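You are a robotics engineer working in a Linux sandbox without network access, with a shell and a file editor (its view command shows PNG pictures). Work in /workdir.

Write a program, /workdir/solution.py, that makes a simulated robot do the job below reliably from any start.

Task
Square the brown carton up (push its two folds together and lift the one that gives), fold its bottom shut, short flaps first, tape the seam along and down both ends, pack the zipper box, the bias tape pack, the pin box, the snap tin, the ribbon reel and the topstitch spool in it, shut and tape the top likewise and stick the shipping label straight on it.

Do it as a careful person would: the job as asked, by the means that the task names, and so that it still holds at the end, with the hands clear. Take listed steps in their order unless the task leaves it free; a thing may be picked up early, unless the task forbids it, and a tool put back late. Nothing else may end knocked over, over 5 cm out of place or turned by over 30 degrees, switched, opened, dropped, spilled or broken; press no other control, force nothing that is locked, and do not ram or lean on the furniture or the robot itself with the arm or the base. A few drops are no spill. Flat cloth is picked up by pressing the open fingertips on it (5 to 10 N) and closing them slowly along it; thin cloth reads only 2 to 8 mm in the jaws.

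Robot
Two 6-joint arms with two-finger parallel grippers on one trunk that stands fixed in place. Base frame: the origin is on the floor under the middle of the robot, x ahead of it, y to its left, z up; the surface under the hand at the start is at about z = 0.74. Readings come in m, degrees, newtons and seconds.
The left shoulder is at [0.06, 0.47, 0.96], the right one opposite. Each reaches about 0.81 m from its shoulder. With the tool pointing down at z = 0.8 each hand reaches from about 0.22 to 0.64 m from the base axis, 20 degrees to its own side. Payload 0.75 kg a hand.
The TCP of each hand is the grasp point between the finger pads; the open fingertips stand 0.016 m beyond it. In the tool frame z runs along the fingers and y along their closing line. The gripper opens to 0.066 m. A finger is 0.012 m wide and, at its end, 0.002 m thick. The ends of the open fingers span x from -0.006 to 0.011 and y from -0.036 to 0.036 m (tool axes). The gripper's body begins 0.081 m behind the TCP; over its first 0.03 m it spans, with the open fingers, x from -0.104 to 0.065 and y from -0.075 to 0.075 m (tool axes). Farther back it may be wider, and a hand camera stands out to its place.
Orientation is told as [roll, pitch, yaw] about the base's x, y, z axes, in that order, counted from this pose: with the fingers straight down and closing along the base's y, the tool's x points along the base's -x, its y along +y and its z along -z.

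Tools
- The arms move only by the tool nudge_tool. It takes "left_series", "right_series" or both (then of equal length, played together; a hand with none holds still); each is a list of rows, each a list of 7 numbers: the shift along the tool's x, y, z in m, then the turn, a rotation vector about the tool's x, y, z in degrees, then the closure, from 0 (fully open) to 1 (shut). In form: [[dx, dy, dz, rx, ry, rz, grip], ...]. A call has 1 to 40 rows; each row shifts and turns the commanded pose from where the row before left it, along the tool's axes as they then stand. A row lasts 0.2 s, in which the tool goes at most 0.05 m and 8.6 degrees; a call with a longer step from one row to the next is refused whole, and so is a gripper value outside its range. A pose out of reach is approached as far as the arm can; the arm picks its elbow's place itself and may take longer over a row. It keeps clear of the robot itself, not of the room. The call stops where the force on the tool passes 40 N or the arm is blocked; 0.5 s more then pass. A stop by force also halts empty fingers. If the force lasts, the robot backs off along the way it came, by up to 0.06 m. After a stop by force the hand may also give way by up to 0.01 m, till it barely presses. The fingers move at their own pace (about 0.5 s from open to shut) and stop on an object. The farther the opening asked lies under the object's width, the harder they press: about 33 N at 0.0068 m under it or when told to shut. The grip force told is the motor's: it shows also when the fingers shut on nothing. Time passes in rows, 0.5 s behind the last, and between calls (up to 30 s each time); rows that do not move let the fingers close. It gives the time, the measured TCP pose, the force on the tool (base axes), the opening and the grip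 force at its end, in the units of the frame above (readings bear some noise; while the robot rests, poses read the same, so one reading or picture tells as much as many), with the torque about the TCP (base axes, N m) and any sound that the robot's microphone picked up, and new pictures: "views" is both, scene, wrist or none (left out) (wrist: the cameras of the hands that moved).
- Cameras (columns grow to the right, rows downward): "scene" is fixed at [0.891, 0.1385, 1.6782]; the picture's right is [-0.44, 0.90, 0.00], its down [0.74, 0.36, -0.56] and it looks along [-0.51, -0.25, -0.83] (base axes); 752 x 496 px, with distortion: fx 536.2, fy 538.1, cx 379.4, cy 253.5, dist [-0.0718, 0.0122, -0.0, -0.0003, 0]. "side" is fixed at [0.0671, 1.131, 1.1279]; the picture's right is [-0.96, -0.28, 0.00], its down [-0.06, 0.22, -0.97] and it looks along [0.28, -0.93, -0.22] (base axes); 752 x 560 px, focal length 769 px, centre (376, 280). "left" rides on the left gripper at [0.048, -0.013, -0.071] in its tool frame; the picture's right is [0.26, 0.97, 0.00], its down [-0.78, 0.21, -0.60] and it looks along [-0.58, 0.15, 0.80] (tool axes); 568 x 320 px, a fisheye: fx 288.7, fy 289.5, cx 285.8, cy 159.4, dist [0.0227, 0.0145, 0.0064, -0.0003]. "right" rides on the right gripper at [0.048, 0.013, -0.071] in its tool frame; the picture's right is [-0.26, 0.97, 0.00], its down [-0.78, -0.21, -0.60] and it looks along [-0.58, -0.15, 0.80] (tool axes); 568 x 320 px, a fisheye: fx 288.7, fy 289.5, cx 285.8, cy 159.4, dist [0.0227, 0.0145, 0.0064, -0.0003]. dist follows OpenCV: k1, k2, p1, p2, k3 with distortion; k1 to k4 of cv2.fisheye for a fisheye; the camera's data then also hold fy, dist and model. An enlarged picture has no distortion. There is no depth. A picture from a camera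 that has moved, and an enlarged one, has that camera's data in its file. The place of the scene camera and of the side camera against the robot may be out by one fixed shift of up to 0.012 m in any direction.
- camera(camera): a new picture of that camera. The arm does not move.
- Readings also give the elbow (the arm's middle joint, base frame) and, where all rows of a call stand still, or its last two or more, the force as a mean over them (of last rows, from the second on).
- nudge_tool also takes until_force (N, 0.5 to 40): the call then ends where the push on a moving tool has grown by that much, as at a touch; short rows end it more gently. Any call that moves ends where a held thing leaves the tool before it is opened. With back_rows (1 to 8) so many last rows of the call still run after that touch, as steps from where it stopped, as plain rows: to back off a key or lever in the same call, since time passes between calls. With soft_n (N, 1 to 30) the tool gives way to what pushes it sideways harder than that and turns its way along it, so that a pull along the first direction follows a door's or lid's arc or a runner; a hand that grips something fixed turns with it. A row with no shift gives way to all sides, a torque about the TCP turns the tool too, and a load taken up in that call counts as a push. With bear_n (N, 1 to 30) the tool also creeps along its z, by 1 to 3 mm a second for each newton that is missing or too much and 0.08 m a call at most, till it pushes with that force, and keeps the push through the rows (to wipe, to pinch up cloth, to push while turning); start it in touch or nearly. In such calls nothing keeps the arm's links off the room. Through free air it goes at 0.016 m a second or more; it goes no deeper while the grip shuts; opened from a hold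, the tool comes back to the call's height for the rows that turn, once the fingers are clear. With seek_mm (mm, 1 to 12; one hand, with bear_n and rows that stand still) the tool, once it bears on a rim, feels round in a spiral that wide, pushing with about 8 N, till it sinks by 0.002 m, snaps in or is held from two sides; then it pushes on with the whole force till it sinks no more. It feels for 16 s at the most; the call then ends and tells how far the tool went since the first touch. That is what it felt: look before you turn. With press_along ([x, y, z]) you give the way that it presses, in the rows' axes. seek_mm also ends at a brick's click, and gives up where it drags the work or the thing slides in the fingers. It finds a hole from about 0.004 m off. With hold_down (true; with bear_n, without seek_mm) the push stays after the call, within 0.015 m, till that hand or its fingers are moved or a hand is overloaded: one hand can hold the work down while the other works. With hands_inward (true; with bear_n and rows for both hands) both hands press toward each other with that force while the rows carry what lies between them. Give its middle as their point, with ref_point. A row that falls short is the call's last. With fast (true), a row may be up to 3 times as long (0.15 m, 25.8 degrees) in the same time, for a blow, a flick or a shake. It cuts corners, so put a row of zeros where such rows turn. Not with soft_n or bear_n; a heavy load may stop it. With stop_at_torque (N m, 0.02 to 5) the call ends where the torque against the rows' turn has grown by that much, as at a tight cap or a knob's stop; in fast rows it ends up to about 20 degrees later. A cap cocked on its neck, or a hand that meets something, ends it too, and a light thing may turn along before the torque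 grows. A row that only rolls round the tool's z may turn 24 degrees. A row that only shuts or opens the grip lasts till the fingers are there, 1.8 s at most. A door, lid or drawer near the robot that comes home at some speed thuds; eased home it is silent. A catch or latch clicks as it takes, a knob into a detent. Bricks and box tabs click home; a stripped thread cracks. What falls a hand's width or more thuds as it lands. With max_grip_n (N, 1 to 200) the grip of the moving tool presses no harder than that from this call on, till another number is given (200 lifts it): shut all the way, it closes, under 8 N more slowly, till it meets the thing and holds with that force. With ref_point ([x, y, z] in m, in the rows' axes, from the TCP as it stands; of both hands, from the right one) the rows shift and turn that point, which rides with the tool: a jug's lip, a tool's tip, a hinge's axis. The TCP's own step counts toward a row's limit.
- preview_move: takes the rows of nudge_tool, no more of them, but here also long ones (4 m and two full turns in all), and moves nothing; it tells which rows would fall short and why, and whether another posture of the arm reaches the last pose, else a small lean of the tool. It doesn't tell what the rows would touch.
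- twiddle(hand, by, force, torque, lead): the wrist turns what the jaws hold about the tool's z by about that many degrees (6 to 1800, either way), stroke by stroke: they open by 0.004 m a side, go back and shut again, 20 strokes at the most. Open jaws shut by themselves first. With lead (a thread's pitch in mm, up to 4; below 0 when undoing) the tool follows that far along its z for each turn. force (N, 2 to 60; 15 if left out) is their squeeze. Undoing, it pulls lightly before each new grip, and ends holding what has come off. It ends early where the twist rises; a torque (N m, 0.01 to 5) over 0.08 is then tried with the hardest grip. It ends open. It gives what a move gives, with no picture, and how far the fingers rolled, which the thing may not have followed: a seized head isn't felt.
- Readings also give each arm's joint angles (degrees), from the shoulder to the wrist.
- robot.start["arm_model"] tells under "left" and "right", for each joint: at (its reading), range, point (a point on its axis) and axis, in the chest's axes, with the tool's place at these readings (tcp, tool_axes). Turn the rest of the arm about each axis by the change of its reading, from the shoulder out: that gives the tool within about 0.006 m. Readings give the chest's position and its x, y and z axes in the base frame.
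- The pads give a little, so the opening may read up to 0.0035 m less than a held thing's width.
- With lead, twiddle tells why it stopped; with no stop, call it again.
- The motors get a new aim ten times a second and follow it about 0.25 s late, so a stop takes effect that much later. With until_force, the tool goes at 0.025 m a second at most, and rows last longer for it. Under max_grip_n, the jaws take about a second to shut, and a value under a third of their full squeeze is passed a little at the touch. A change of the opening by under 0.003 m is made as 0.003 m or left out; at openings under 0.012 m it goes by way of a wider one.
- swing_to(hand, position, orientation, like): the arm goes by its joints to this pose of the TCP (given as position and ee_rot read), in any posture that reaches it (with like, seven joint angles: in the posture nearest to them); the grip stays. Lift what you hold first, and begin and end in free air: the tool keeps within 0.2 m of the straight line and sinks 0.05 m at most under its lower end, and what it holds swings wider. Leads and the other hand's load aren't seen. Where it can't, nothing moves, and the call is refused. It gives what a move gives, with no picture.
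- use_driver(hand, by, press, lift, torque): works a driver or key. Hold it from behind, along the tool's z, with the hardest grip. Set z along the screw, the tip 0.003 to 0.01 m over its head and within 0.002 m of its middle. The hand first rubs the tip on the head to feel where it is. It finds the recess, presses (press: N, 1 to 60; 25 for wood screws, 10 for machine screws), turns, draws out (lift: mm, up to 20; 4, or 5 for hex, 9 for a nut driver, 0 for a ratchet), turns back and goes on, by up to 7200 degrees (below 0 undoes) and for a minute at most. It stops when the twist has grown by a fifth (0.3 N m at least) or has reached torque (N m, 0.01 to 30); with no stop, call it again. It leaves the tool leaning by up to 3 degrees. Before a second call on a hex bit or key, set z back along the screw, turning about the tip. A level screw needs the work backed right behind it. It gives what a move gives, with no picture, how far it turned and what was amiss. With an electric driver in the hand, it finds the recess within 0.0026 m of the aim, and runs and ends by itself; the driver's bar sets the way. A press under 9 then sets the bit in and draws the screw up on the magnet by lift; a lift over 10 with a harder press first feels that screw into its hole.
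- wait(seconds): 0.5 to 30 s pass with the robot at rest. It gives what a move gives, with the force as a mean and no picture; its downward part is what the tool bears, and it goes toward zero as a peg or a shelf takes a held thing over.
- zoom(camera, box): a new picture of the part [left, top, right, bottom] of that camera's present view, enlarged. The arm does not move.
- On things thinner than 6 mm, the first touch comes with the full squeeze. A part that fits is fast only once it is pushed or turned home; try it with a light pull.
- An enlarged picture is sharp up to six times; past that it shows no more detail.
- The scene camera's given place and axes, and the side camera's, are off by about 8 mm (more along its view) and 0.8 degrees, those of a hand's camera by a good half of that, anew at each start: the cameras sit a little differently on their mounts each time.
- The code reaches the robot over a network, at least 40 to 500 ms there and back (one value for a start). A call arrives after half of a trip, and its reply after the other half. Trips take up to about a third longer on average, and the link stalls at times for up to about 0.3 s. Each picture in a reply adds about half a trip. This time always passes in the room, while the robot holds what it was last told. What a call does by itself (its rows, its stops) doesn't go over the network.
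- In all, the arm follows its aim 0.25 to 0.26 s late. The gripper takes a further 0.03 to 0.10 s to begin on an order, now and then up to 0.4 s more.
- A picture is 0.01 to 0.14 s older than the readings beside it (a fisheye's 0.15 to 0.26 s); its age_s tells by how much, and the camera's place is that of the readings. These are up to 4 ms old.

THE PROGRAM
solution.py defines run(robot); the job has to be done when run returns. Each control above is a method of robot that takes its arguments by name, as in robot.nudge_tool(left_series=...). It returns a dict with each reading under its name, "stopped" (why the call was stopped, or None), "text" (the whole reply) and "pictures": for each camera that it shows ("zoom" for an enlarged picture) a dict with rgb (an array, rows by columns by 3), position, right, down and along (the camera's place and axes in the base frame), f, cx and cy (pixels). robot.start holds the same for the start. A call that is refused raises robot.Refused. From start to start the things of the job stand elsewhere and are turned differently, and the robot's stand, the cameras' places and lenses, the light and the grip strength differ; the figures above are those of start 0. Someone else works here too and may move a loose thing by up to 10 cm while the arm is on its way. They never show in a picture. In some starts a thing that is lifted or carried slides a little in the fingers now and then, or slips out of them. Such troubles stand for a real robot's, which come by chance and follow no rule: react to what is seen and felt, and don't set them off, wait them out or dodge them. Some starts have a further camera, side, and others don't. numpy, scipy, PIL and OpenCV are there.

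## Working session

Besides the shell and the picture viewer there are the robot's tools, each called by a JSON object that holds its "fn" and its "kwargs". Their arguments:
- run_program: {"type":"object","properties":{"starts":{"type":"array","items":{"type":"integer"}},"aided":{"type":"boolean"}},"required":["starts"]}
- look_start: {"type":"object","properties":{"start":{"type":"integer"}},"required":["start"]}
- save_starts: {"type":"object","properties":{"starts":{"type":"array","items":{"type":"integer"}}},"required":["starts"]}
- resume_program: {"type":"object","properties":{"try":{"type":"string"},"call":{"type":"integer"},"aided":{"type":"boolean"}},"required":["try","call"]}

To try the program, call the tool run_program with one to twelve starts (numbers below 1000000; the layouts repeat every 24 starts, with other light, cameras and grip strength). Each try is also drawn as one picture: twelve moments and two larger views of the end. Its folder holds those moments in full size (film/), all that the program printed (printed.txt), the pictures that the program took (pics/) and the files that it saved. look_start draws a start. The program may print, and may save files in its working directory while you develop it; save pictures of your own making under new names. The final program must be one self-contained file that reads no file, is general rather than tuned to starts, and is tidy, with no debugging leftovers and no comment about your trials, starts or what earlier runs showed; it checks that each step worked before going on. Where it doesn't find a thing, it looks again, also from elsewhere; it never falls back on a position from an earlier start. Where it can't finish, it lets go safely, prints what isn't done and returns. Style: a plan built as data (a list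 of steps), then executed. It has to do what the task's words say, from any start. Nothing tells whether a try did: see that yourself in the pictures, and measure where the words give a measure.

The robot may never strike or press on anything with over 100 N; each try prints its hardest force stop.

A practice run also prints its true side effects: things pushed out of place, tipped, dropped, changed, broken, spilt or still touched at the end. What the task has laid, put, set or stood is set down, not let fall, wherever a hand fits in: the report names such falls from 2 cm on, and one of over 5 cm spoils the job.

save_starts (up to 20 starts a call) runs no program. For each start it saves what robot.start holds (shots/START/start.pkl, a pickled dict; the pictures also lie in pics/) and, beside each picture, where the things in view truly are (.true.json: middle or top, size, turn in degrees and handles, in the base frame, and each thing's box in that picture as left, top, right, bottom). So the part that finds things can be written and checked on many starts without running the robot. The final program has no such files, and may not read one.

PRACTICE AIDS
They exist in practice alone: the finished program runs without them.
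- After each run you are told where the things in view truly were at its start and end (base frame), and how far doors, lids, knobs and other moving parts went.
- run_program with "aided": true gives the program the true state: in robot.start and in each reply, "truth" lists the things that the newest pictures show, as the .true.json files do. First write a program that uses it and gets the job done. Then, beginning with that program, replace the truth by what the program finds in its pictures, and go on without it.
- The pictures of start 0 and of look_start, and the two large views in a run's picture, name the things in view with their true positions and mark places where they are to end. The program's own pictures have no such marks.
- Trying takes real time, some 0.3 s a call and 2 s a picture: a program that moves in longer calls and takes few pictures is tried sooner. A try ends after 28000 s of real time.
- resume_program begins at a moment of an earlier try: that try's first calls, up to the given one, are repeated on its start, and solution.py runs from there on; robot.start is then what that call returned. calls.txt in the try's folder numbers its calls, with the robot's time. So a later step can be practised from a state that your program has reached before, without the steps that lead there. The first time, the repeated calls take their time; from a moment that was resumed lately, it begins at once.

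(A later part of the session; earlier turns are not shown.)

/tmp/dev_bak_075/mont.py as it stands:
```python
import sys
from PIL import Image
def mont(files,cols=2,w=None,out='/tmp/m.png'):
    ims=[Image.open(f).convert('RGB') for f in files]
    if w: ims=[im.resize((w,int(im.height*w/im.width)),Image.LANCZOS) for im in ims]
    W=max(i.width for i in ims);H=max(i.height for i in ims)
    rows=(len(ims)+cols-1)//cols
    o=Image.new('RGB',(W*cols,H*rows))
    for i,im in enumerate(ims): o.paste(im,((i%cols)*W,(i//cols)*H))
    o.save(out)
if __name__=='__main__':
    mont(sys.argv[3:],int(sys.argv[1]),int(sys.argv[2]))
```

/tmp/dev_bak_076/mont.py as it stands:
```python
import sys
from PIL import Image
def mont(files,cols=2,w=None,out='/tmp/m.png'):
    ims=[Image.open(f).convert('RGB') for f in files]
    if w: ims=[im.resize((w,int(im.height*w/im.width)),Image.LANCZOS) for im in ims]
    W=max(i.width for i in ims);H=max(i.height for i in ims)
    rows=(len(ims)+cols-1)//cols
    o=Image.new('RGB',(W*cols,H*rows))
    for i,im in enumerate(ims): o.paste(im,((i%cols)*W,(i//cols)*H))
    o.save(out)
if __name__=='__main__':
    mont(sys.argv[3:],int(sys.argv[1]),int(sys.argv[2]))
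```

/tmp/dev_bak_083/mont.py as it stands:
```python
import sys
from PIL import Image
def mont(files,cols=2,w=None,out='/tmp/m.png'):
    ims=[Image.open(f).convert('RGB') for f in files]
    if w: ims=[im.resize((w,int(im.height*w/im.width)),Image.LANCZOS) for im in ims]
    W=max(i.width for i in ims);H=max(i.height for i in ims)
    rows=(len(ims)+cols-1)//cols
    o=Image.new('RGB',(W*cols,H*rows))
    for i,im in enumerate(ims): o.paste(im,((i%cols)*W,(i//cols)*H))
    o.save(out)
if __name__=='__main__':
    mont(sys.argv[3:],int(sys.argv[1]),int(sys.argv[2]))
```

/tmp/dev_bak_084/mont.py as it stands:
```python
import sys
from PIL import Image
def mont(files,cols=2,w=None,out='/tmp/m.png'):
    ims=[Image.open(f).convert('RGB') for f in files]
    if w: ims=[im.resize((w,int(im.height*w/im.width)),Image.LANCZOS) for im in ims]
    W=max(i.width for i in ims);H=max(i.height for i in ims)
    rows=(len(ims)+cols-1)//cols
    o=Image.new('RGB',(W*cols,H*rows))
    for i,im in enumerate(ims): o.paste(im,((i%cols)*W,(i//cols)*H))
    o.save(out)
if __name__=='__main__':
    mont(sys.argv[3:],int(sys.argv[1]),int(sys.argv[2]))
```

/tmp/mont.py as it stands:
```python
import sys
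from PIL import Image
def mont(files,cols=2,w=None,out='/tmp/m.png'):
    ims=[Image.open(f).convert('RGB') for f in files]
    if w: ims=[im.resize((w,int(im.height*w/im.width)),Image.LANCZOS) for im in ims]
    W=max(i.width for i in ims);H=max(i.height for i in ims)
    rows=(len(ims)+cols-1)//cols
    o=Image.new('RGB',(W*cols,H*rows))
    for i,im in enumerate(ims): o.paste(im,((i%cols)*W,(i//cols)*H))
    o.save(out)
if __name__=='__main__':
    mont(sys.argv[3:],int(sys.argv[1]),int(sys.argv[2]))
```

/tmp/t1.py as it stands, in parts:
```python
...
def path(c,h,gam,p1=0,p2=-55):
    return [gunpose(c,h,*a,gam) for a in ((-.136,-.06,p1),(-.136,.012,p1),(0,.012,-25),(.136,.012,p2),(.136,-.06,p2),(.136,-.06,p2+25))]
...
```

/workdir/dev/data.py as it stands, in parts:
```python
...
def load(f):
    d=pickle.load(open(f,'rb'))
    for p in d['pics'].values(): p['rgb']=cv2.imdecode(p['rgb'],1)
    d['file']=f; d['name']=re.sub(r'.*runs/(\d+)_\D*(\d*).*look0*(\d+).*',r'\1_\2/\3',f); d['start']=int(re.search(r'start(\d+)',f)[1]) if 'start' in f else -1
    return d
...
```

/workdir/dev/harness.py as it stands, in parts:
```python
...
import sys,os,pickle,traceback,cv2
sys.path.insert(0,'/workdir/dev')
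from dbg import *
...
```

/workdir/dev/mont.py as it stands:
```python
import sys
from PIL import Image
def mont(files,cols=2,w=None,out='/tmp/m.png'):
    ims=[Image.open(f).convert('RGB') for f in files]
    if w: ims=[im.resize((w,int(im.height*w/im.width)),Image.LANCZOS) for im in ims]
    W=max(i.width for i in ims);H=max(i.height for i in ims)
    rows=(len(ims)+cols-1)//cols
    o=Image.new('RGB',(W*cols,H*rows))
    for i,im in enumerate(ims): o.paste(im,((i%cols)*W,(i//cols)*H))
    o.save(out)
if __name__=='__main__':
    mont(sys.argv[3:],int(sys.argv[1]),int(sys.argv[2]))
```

```bash
cd /workdir/runs; python3 ../dev/mont.py 4 480 085_start25/pics/{365_left,366_right,468_left,469_right,875_left,876_right,974_left,975_right}.png 085_start30/pics/{372_left,373_right}.png 085_start34/pics/{396_left,397_right}.png 085_start31/pics/{361_left,362_right,474_left,475_right,857_left,858_right,966_left,967_right}.png 085_start33/pics/{424_left,425_right,798_left,799_right}.png
```

```text
Traceback (most recent call last):
  File "/workdir/runs/../dev/mont.py", line 12, in <module>
    mont(sys.argv[3:],int(sys.argv[1]),int(sys.argv[2]))
    ~~~~^^^^^^^^^^^^^^^^^^^^^^^^^^^^^^^^^^^^^^^^^^^^^^^^
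  File "/workdir/runs/../dev/mont.py", line 4, in mont
    ims=[Image.open(f).convert('RGB') for f in files]
         ~~~~~~~~~~^^^
FileNotFoundError: [Errno 2] No such file or directory: '085_start34/pics/396_left.png'
```

View /tmp/m.png

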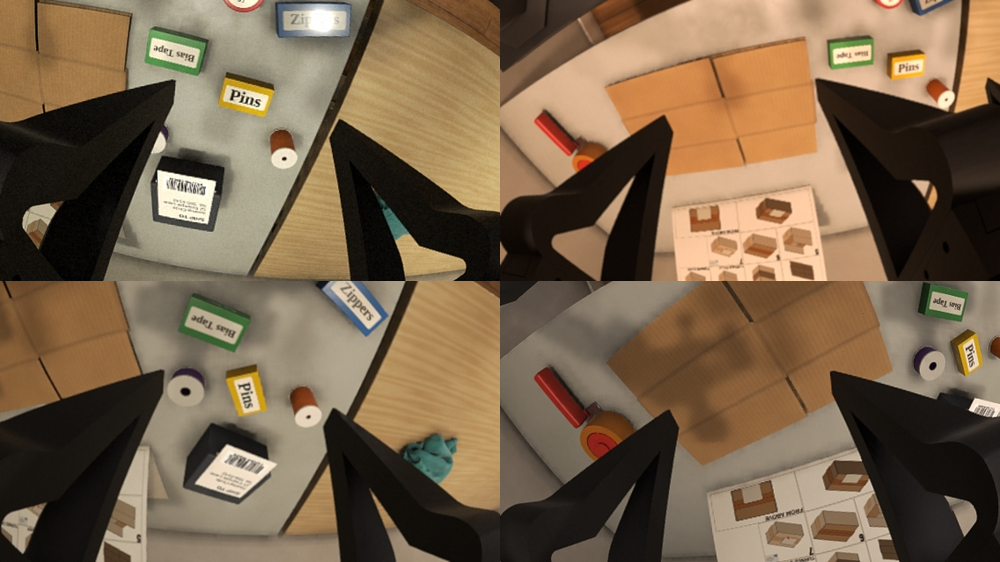

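```bash
cd /workdir; cat > dev/cp.py <<'E'
"""python3 dev/cp.py COLS WIDTH RUN/NUM[:a..b] ... pictures of a clean run by order around number NUM"""
import sys,glob,os
sys.path.insert(0,'/workdir/dev')
from mont import mont
out=[]
for a in sys.argv[3:]:
    run,rest=a.split('/'); num,_,rng=rest.partition(':'); lo,hi=map(int,(rng or '0..0').split('..'))
    fs=sorted(glob.glob(f'/workdir/runs/{run}/pics/*.png'),key=lambda f:int(os.path.basename(f).split('_')[0]))
    i=next((i for i,f in enumerate(fs) if int(os.path.basename(f).split('_')[0])>=int(num)),len(fs)-1)
    out+=fs[max(0,i+lo):i+hi+1]
print([f.split('_start')[1].replace('/pics/',':')[:-4] for f in out])
mont(out,int(sys.argv[1]),int(sys.argv[2]))
E
R=085_start; python3 dev/cp.py 4 470 ${R}25/366:-1..0 ${R}25/469:-1..0 ${R}25/876:-1..0 ${R}25/975:-1..0 ${R}30/373:-1..0 ${R}34/397:-1..0 ${R}31/362:-1..0 ${R}31/475:-1..0 ${R}31/858:-1..0 ${R}31/967:-1..0 ${R}33/425:-1..0 ${R}33/799:-1..0
```

```text
['25:365_left', '25:366_right', '25:468_left', '25:469_right', '25:875_left', '25:876_right', '25:974_left', '25:975_right', '30:372_left', '30:373_right', '34:395_left', '34:397_right', '31:361_left', '31:362_right', '31:474_left', '31:475_right', '31:857_left', '31:858_right', '31:966_left', '31:967_right', '33:424_left', '33:425_right', '33:798_left', '33:799_right']
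```

View /tmp/m.png

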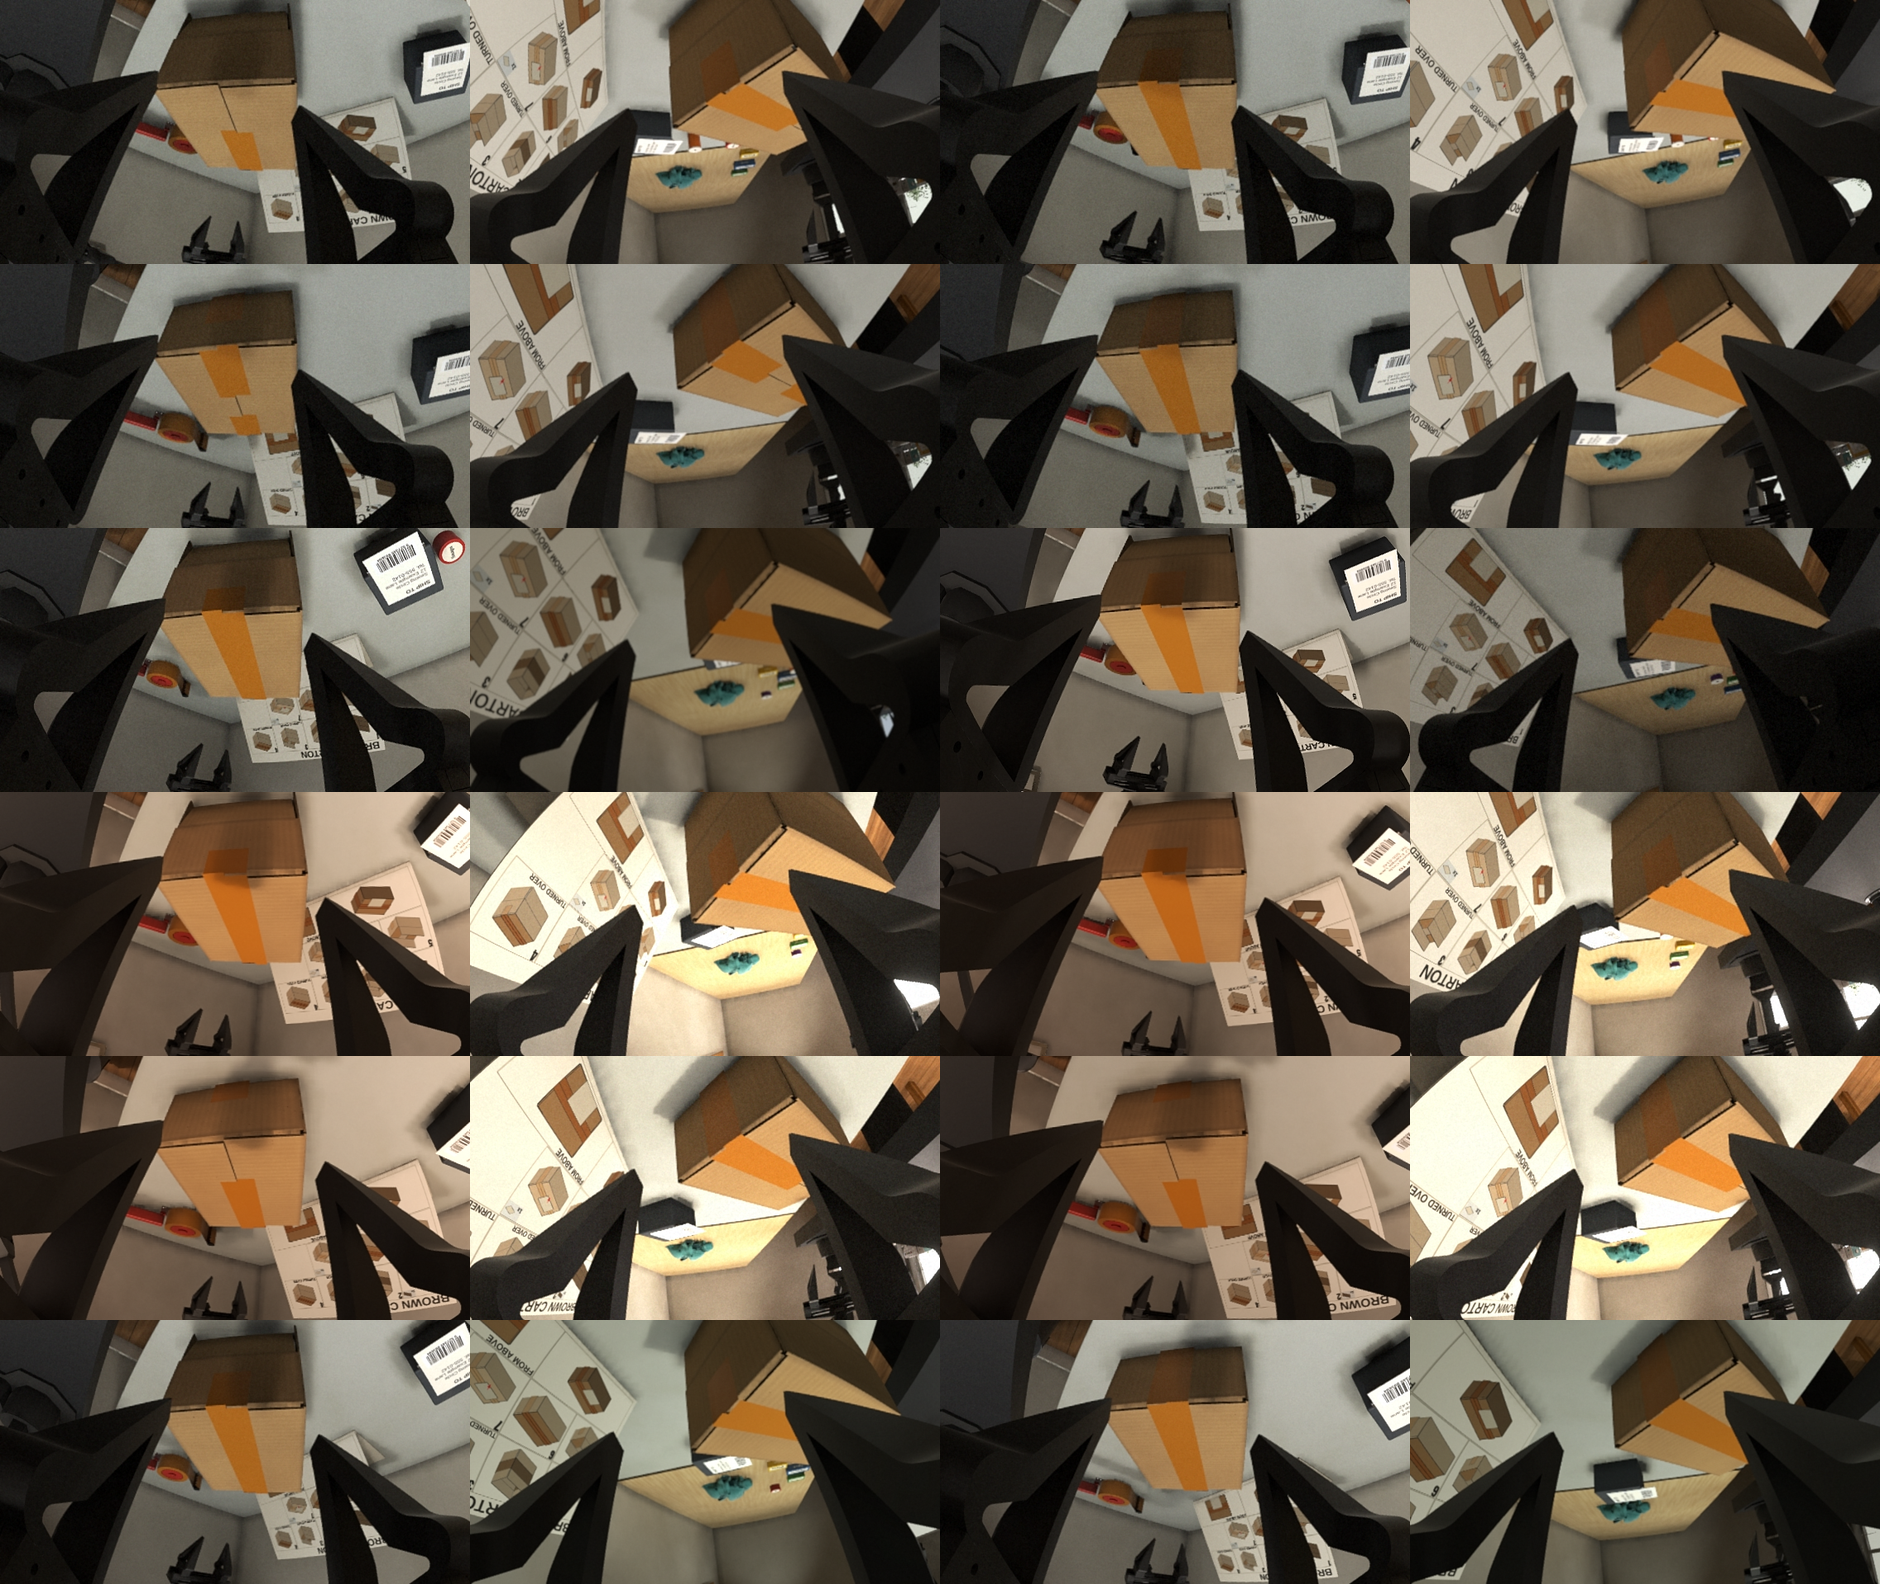

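```bash
cd /workdir; cat > /tmp/passes.py <<'E'
import glob,json,os,sys
for k in range(24,36):
    fs=sorted(glob.glob(f'runs/085_start{k}/pics/*.json'),key=lambda f:int(os.path.basename(f).split('_')[0]))
    run=[];out=[]
    for f in fs+[None]:
        n=f and os.path.basename(f)[:-5]
        d=f and json.load(open(f))
        if f and 'left' in n and d['position'][2]<1.03 and abs(d['position'][1]+.05)<.15 and d['along'][1]<-.1 and d['along'][2]>-.5: run.append(int(n.split('_')[0]))
        else:
            if len(run)>1: out.append(run)
            run=[]
    print(k,out)
E
python3 /tmp/passes.py; python3 - <<'E'
import cv2,numpy as np
ims=[]
for f in ('30/pics/373_right','34/pics/397_right','31/pics/362_right','31/pics/475_right','33/pics/425_right','25/pics/469_right'):
    im=cv2.imread(f'/workdir/runs/085_start{f}.png')[0:170,220:460].astype(np.float32)
    im=cv2.GaussianBlur(im,(0,0),.7); ims.append(cv2.resize(np.uint8(np.clip((im/255)**.55*300,0,255)),None,fx=2.2,fy=2.2))
cv2.imwrite('/tmp/m.png',np.vstack([np.hstack(ims[:3]),np.hstack(ims[3:])]))
E
```

```text
24 [[272, 291, 294, 296, 298, 300]]
25 [[256, 275, 278, 280, 282, 285, 287, 290], [395, 414, 417, 419, 421, 425, 427], [776, 795, 798, 800, 802, 805, 807], [905, 927, 929, 931, 933]]
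26 [[292, 311, 314, 316, 318, 320]]
27 [[237, 256, 259, 261, 263, 265], [626, 646, 648, 651, 653]]
28 []
29 [[309, 327, 330, 333, 335, 337], [675, 696, 698, 700, 702]]
30 [[299, 318, 321, 324, 326, 329, 331]]
31 [[263, 282, 285, 288, 290, 292], [391, 416, 419, 421, 423, 426, 428, 431], [761, 779, 782, 784, 786, 790, 792], [887, 914, 916, 918, 920]]
32 [[286, 308, 311, 313, 316, 318]]
33 [[353, 372, 375, 377, 379, 381], [732, 751, 754, 756, 758, 760]]
34 [[324, 343, 346, 348, 350, 352]]
35 [[280, 299, 302, 304, 307, 309], [639, 658, 661, 663, 665, 667]]
```

View /tmp/m.png

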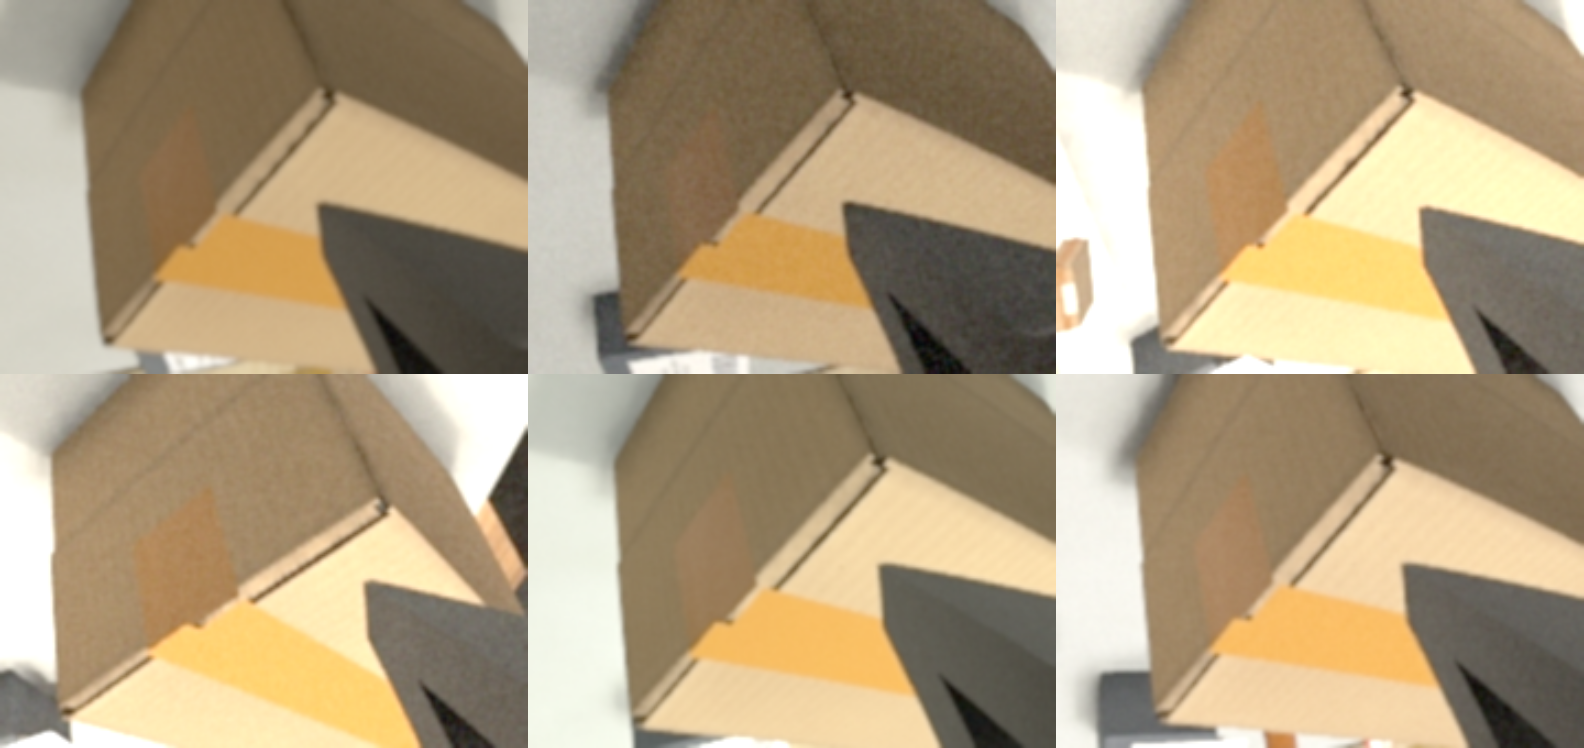

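```bash
cd /workdir; python3 - <<'E'
import cv2,numpy as np
rows=[]
for k,ns in ((25,[275,278,280,282,285,287,290]),(25,[795,798,800,802,805,807]),(31,[779,782,784,786,790,792]),(31,[887,914,916,918,920]),(30,[318,321,324,326,329,331]),(27,[256,259,261,263,265]),(33,[751,754,756,758,760])):
    r=[]
    for n in ns:
        im=cv2.imread(f'/workdir/runs/085_start{k}/pics/{n:03d}_left.png')[60:320,150:420].astype(np.float32)
        im=np.uint8(np.clip((im/255)**.7*280,0,255)); cv2.putText(im,f'{k}:{n}',(3,14),0,.5,(0,255,0),1); r.append(im)
    rows.append(np.hstack(r+[r[0]*0]*(7-len(r))))
cv2.imwrite('/tmp/m.png',np.vstack(rows))
E
```

```text
(no output)
```

View /tmp/m.png

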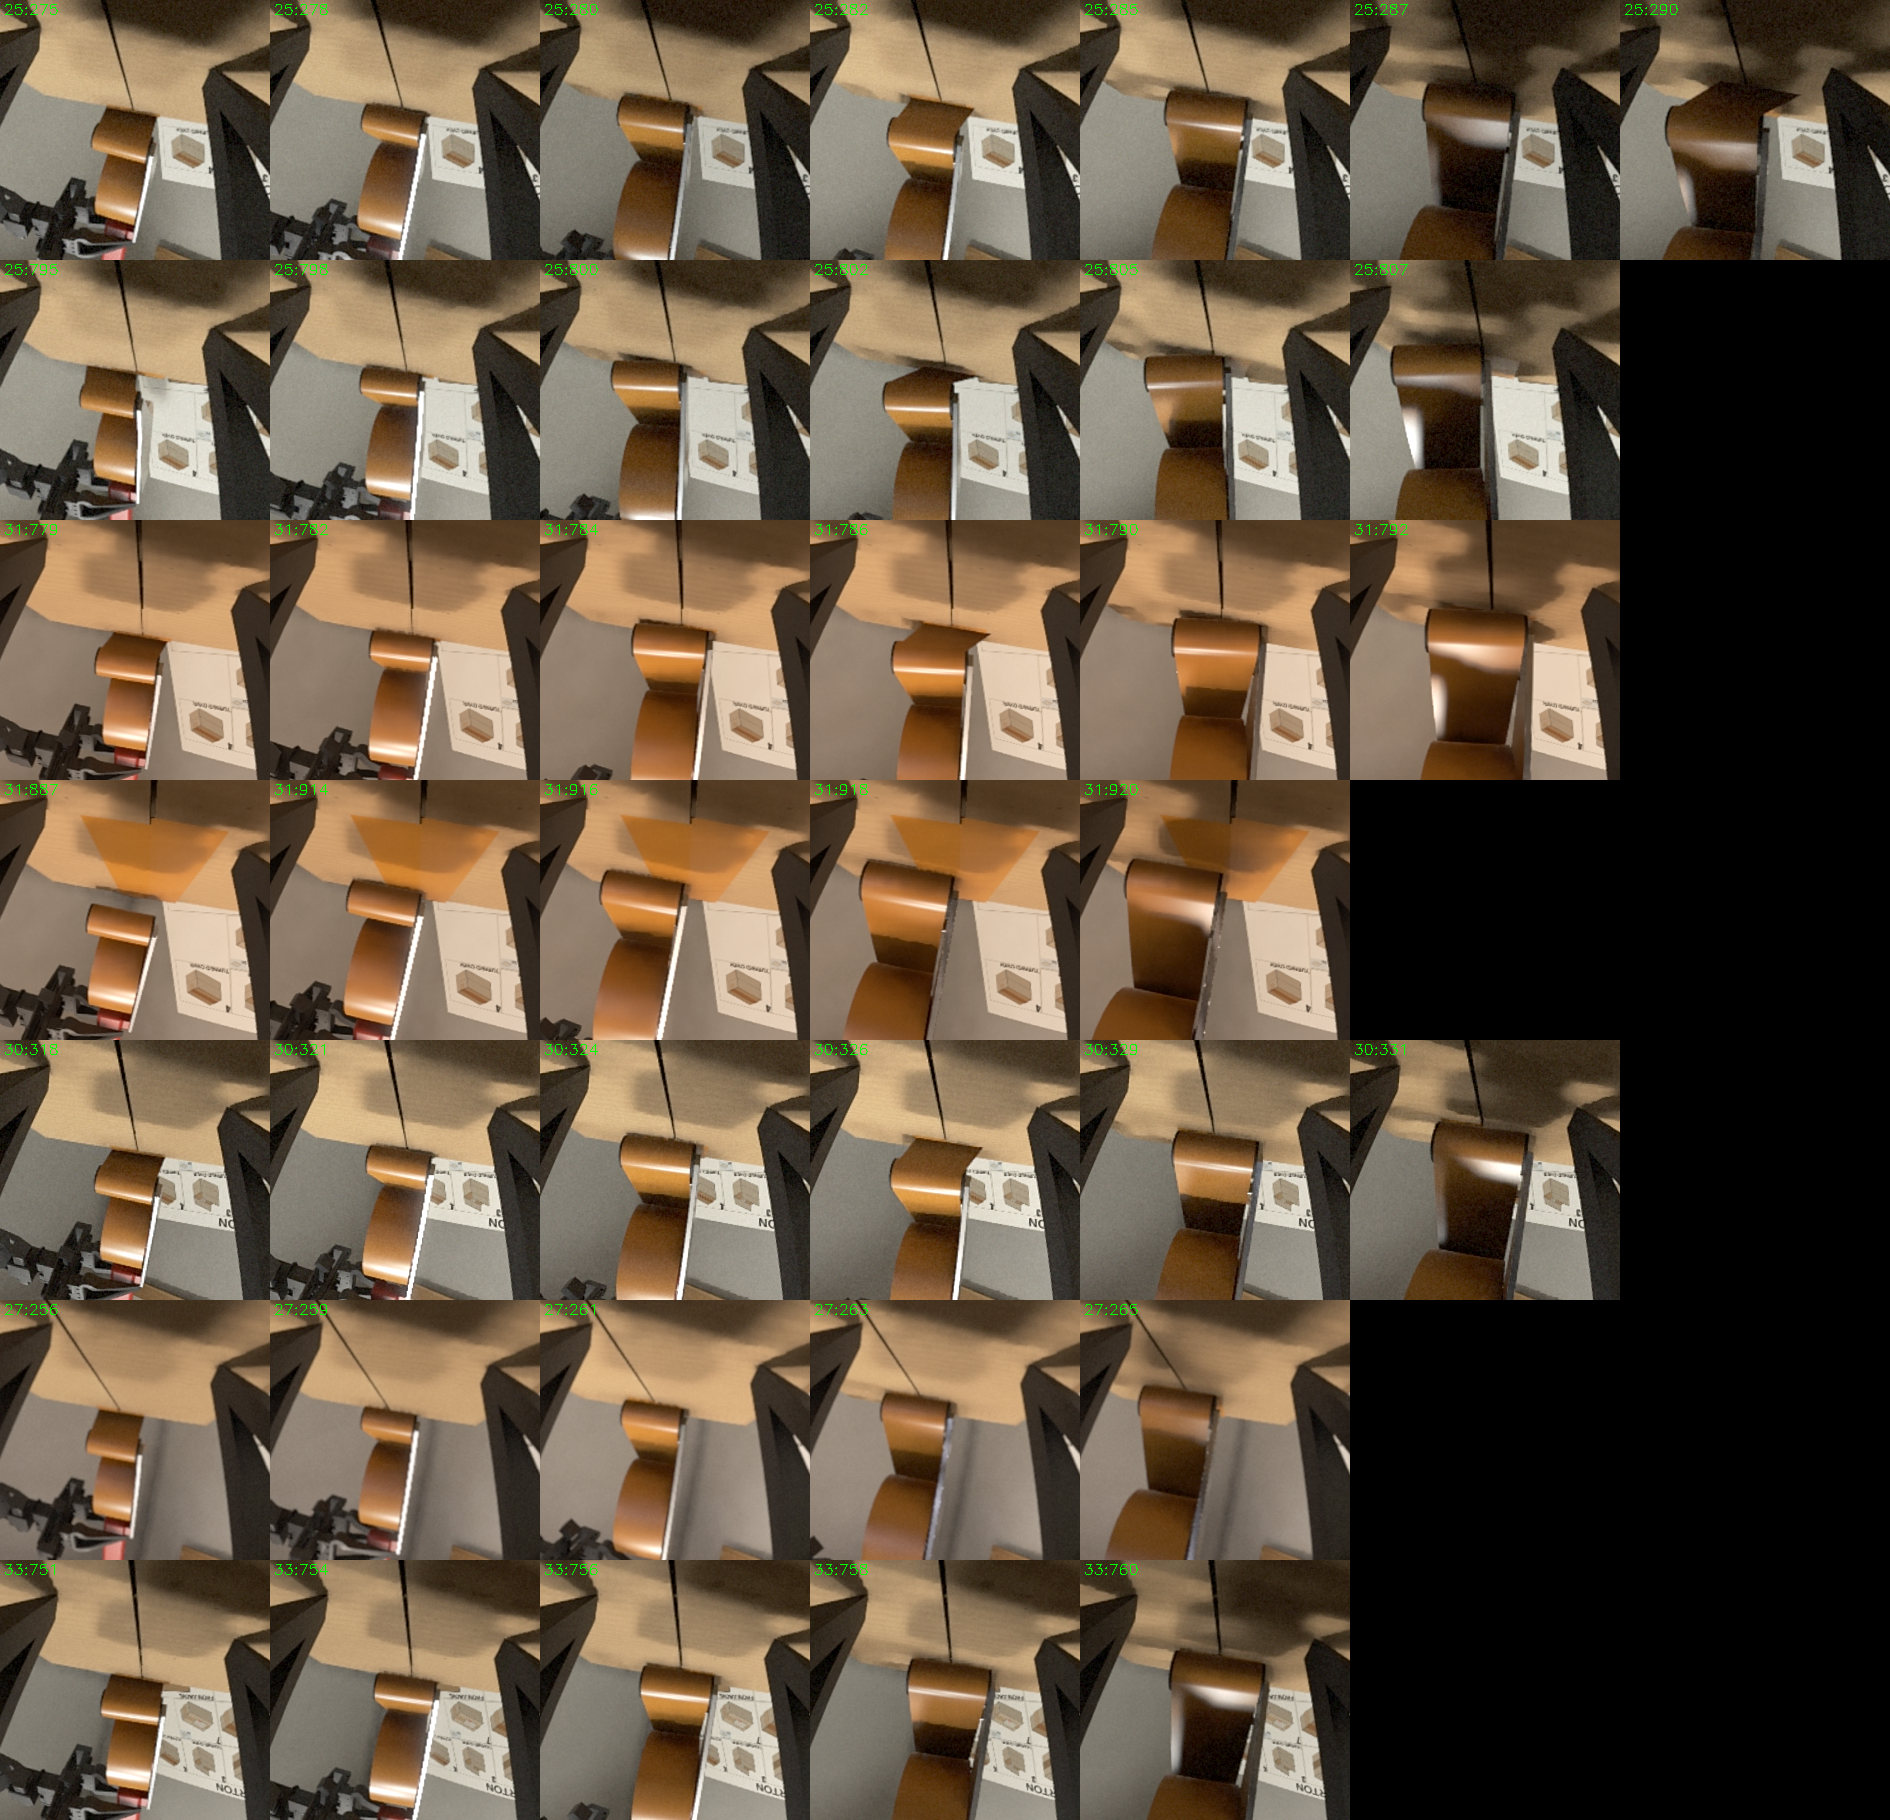

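```bash
cd /workdir; for k in 24 26 28 34; do ls runs/085_start$k/pics/*.png | xargs -n1 basename | sort -n | sed 's/.png//;s/_left/l/;s/_right/r/' | tail -42 | tr '\n' ' '; echo; done; python3 - <<'E'
import cv2,numpy as np,glob
rows=[]
for k in (24,26,28,34):
    fs=sorted(glob.glob(f'/workdir/runs/085_start{k}/film/*.png'))[-4:]
    r=[]
    for f in fs:
        im=cv2.imread(f); im=cv2.resize(im,(470,310),interpolation=cv2.INTER_AREA); cv2.putText(im,f'{k} '+f.split('/')[-1],(3,30),0,.5,(0,255,0),1); r.append(im)
    rows.append(np.hstack(r))
cv2.imwrite('/tmp/m.png',np.vstack(rows))
E
```

```text
613l 614r 631l 632r 645l 646r 652l 653r 655r 670l 671r 675l 676r 681l 682r 684r 686r 688r 690r 692r 697l 698r 701l 702r 707l 708r 711r 713r 715r 717r 719r 724l 725r 728l 729r 734l 735r 737r 739r 741r 743r 745r 
159l 160r 201l 203r 205l 206r 218l 219r 226l 227r 243l 244r 257l 258r 271l 272r 278l 279r 281r 292l 311l 314l 316l 318l 320l 358r 360l 361r 363l 364r 366l 367r 380l 381r 391l 392r 396l 397r 401l 402r 406l 407r 
010l 011r 014l 015r 019l 021l 037l 039l 055l 057l 073l 075l 091l 093l 107l 108r 114l 115r 121l 122r 130l 131r 137l 138r 176l 177r 179l 180r 193l 194r 201l 202r 219l 220r 234l 235r 239l 240r 245l 246r 250l 251r 
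311r 313r 324l 343l 346l 348l 350l 352l 390r 392l 393r 395l 397r 401l 402r 405l 406r 411l 412r 415r 432l 433r 436l 437r 442l 443r 445r 447r 460r 473r 483l 490l 491r 494l 495r 500l 501r 504r 506r 508r 510r 512r 
```

View /tmp/m.png

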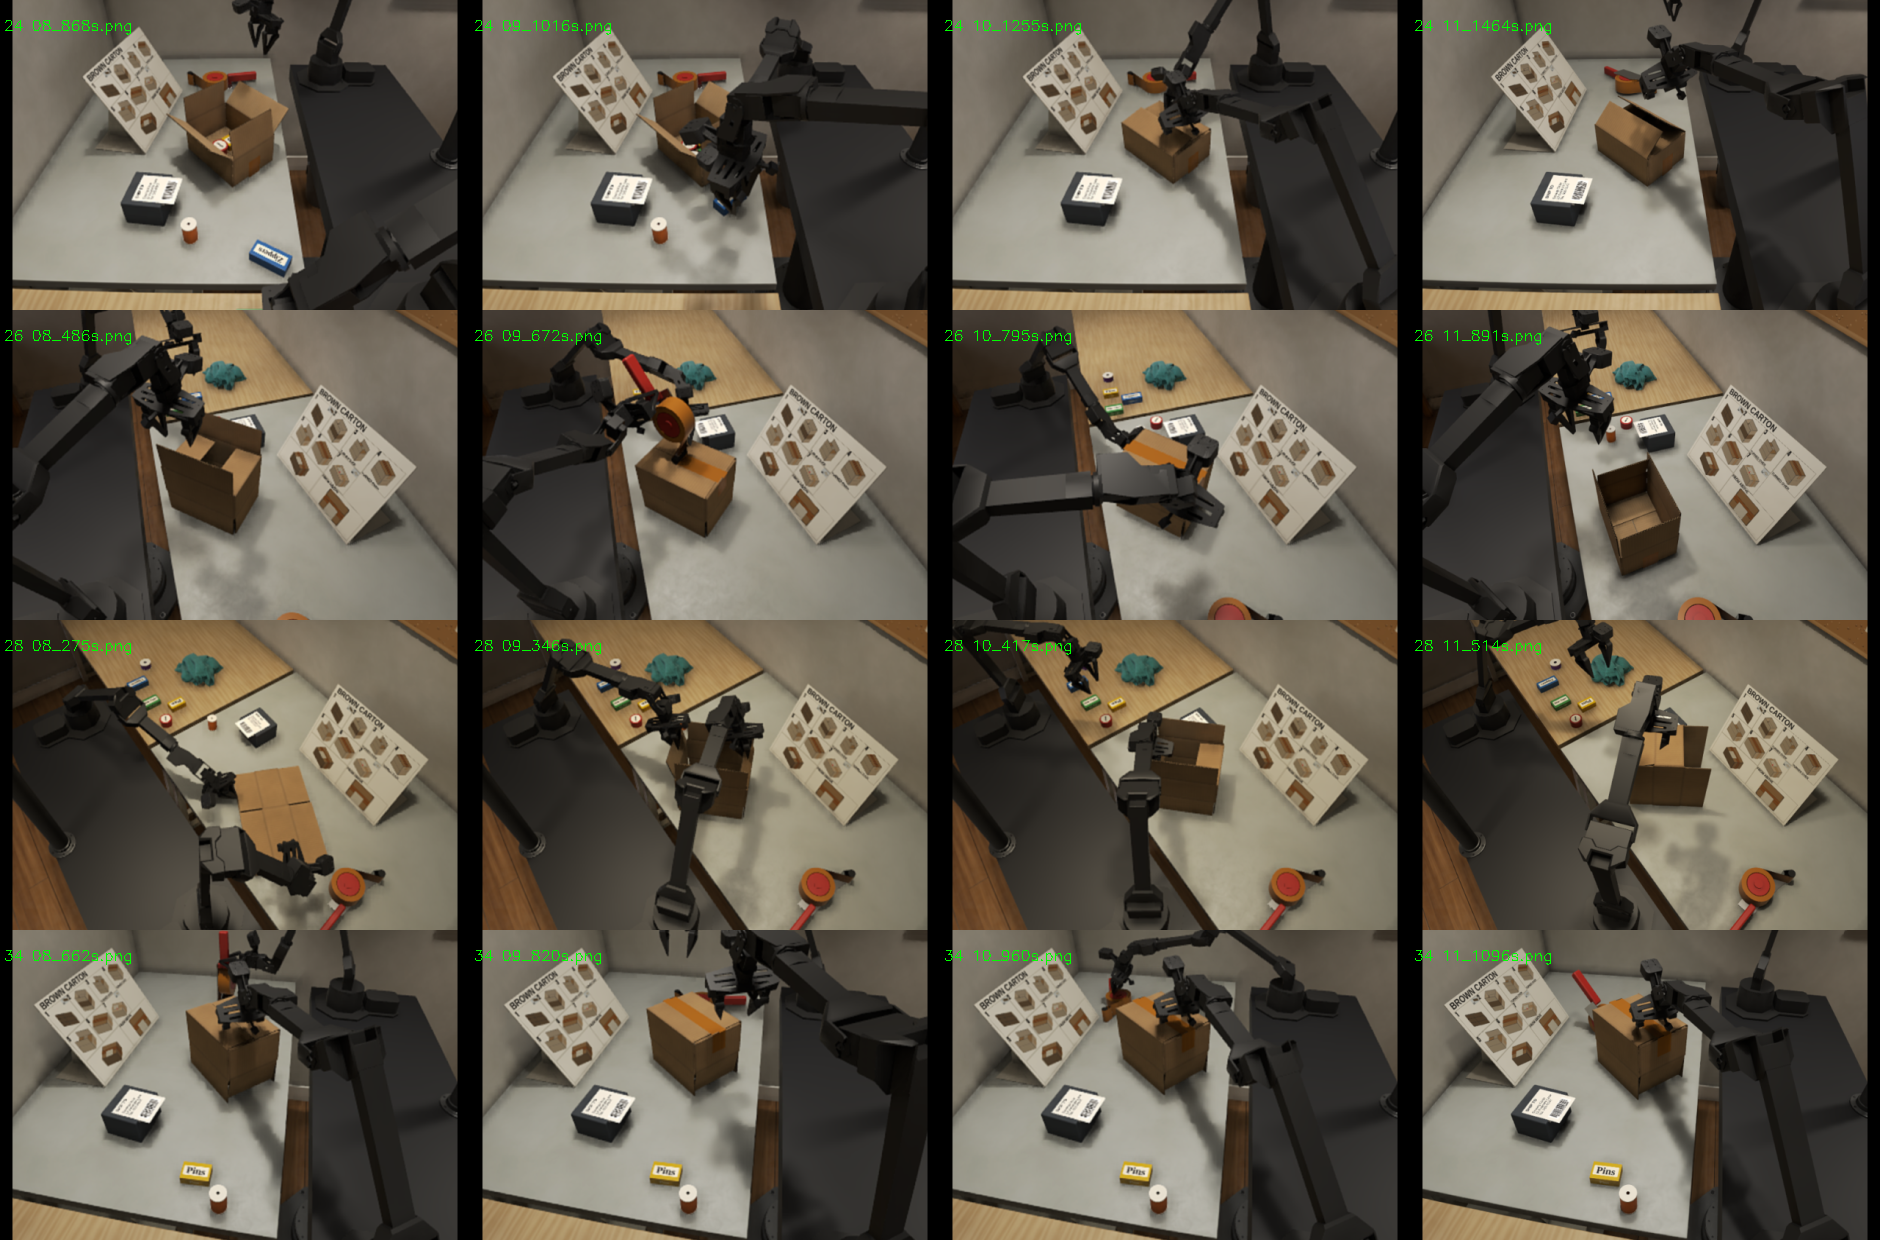

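```bash
cd /workdir; R=085_start; python3 dev/cp.py 4 470 ${R}28/201:0..3 ${R}26/363:0..1 ${R}26/380:0..3 ${R}24/655 ${R}24/684 ${R}34/415 ${R}34/445:0..2; sed -n '176,196p' runs/085_start28/calls.txt | tr '\n' ';'; echo; sed -n '318,342p' runs/085_start26/calls.txt | tr '\n' ';'; echo; sed -n '596,622p' runs/085_start24/calls.txt | tr '\n' ';'; echo; sed -n '330,372p' runs/085_start30/calls.txt | tr '\n' ';'
```

```text
['28:201_left', '28:202_right', '28:219_left', '28:220_right', '26:363_left', '26:364_right', '26:380_left', '26:381_right', '26:391_left', '26:392_right', '24:655_right', '24:684_right', '34:415_right', '34:445_right', '34:447_right', '34:460_right']
176 413.0 s nudge_tool;177 416.7 s nudge_tool;178 418.4 s nudge_tool;179 419.9 s nudge_tool;180 422.2 s nudge_tool;181 426.3 s nudge_tool;182 426.7 s camera;183 427.3 s camera;184 437.5 s nudge_tool;185 439.7 s nudge_tool;186 441.3 s nudge_tool;187 443.7 s nudge_tool;188 445.8 s nudge_tool;189 450.0 s nudge_tool;190 451.1 s nudge_tool;191 452.8 s nudge_tool;192 454.9 s nudge_tool;193 457.2 s nudge_tool;194 463.2 s nudge_tool;195 463.6 s camera;196 464.2 s camera;
318 775.6 s camera;319 776.2 s camera;320 783.1 s nudge_tool;321 785.1 s nudge_tool;322 786.6 s nudge_tool;323 788.9 s nudge_tool;324 791.1 s nudge_tool;325 795.0 s nudge_tool;326 801.2 s nudge_tool;327 802.9 s nudge_tool;328 804.6 s nudge_tool;329 806.4 s nudge_tool;330 815.0 s nudge_tool;331 815.4 s camera;332 816.1 s camera;333 823.3 s nudge_tool;334 825.0 s nudge_tool;335 826.9 s nudge_tool;336 829.0 s nudge_tool;337 835.1 s nudge_tool;338 836.9 s nudge_tool;339 839.0 s nudge_tool;340 844.4 s nudge_tool;341 844.8 s camera;342 845.4 s camera;
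596 1267.8 s nudge_tool;597 1268.0 s camera;598 1276.9 s nudge_tool;599 1278.8 s nudge_tool;600 1280.0 s nudge_tool;601 1281.5 s nudge_tool;602 1283.4 s nudge_tool;603 1289.0 s nudge_tool;604 1294.1 s nudge_tool;605 1295.0 s nudge_tool;606 1298.7 s nudge_tool;607 1300.4 s nudge_tool;608 1301.8 s nudge_tool;609 1303.3 s nudge_tool;610 1304.4 s nudge_tool;611 1312.8 s nudge_tool;612 1313.0 s camera;613 1313.3 s camera;614 1319.8 s nudge_tool;615 1323.0 s nudge_tool;616 1323.2 s camera;617 1323.5 s camera;618 1328.5 s nudge_tool;619 1329.8 s nudge_tool;620 1331.7 s nudge_tool;621 1335.6 s nudge_tool;622 1335.8 s camera;
330 795.4 s nudge_tool;331 795.8 s camera;332 796.5 s camera;333 801.3 s nudge_tool;334 803.0 s nudge_tool;335 805.0 s nudge_tool;336 809.3 s nudge_tool;337 809.8 s camera;338 810.4 s camera;339 818.8 s nudge_tool;340 819.2 s camera;341 828.7 s nudge_tool;342 830.9 s nudge_tool;343 832.2 s nudge_tool;344 833.9 s nudge_tool;345 835.3 s nudge_tool;346 836.6 s nudge_tool;347 838.9 s nudge_tool;348 844.6 s nudge_tool;349 850.0 s nudge_tool;350 851.7 s nudge_tool;351 855.9 s nudge_tool;352 856.4 s camera;353 859.5 s nudge_tool;354 860.6 s nudge_tool;355 862.8 s nudge_tool;356 864.5 s nudge_tool;357 866.4 s nudge_tool;358 875.4 s nudge_tool;359 875.8 s camera;360 876.5 s camera;361 883.4 s nudge_tool;362 886.7 s nudge_tool;363 887.2 s camera;364 887.9 s camera;365 892.8 s nudge_tool;366 894.3 s nudge_tool;367 896.2 s nudge_tool;368 900.9 s nudge_tool;369 901.3 s camera;370 902.0 s camera;371 910.5 s nudge_tool;372 911.0 s camera;
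```

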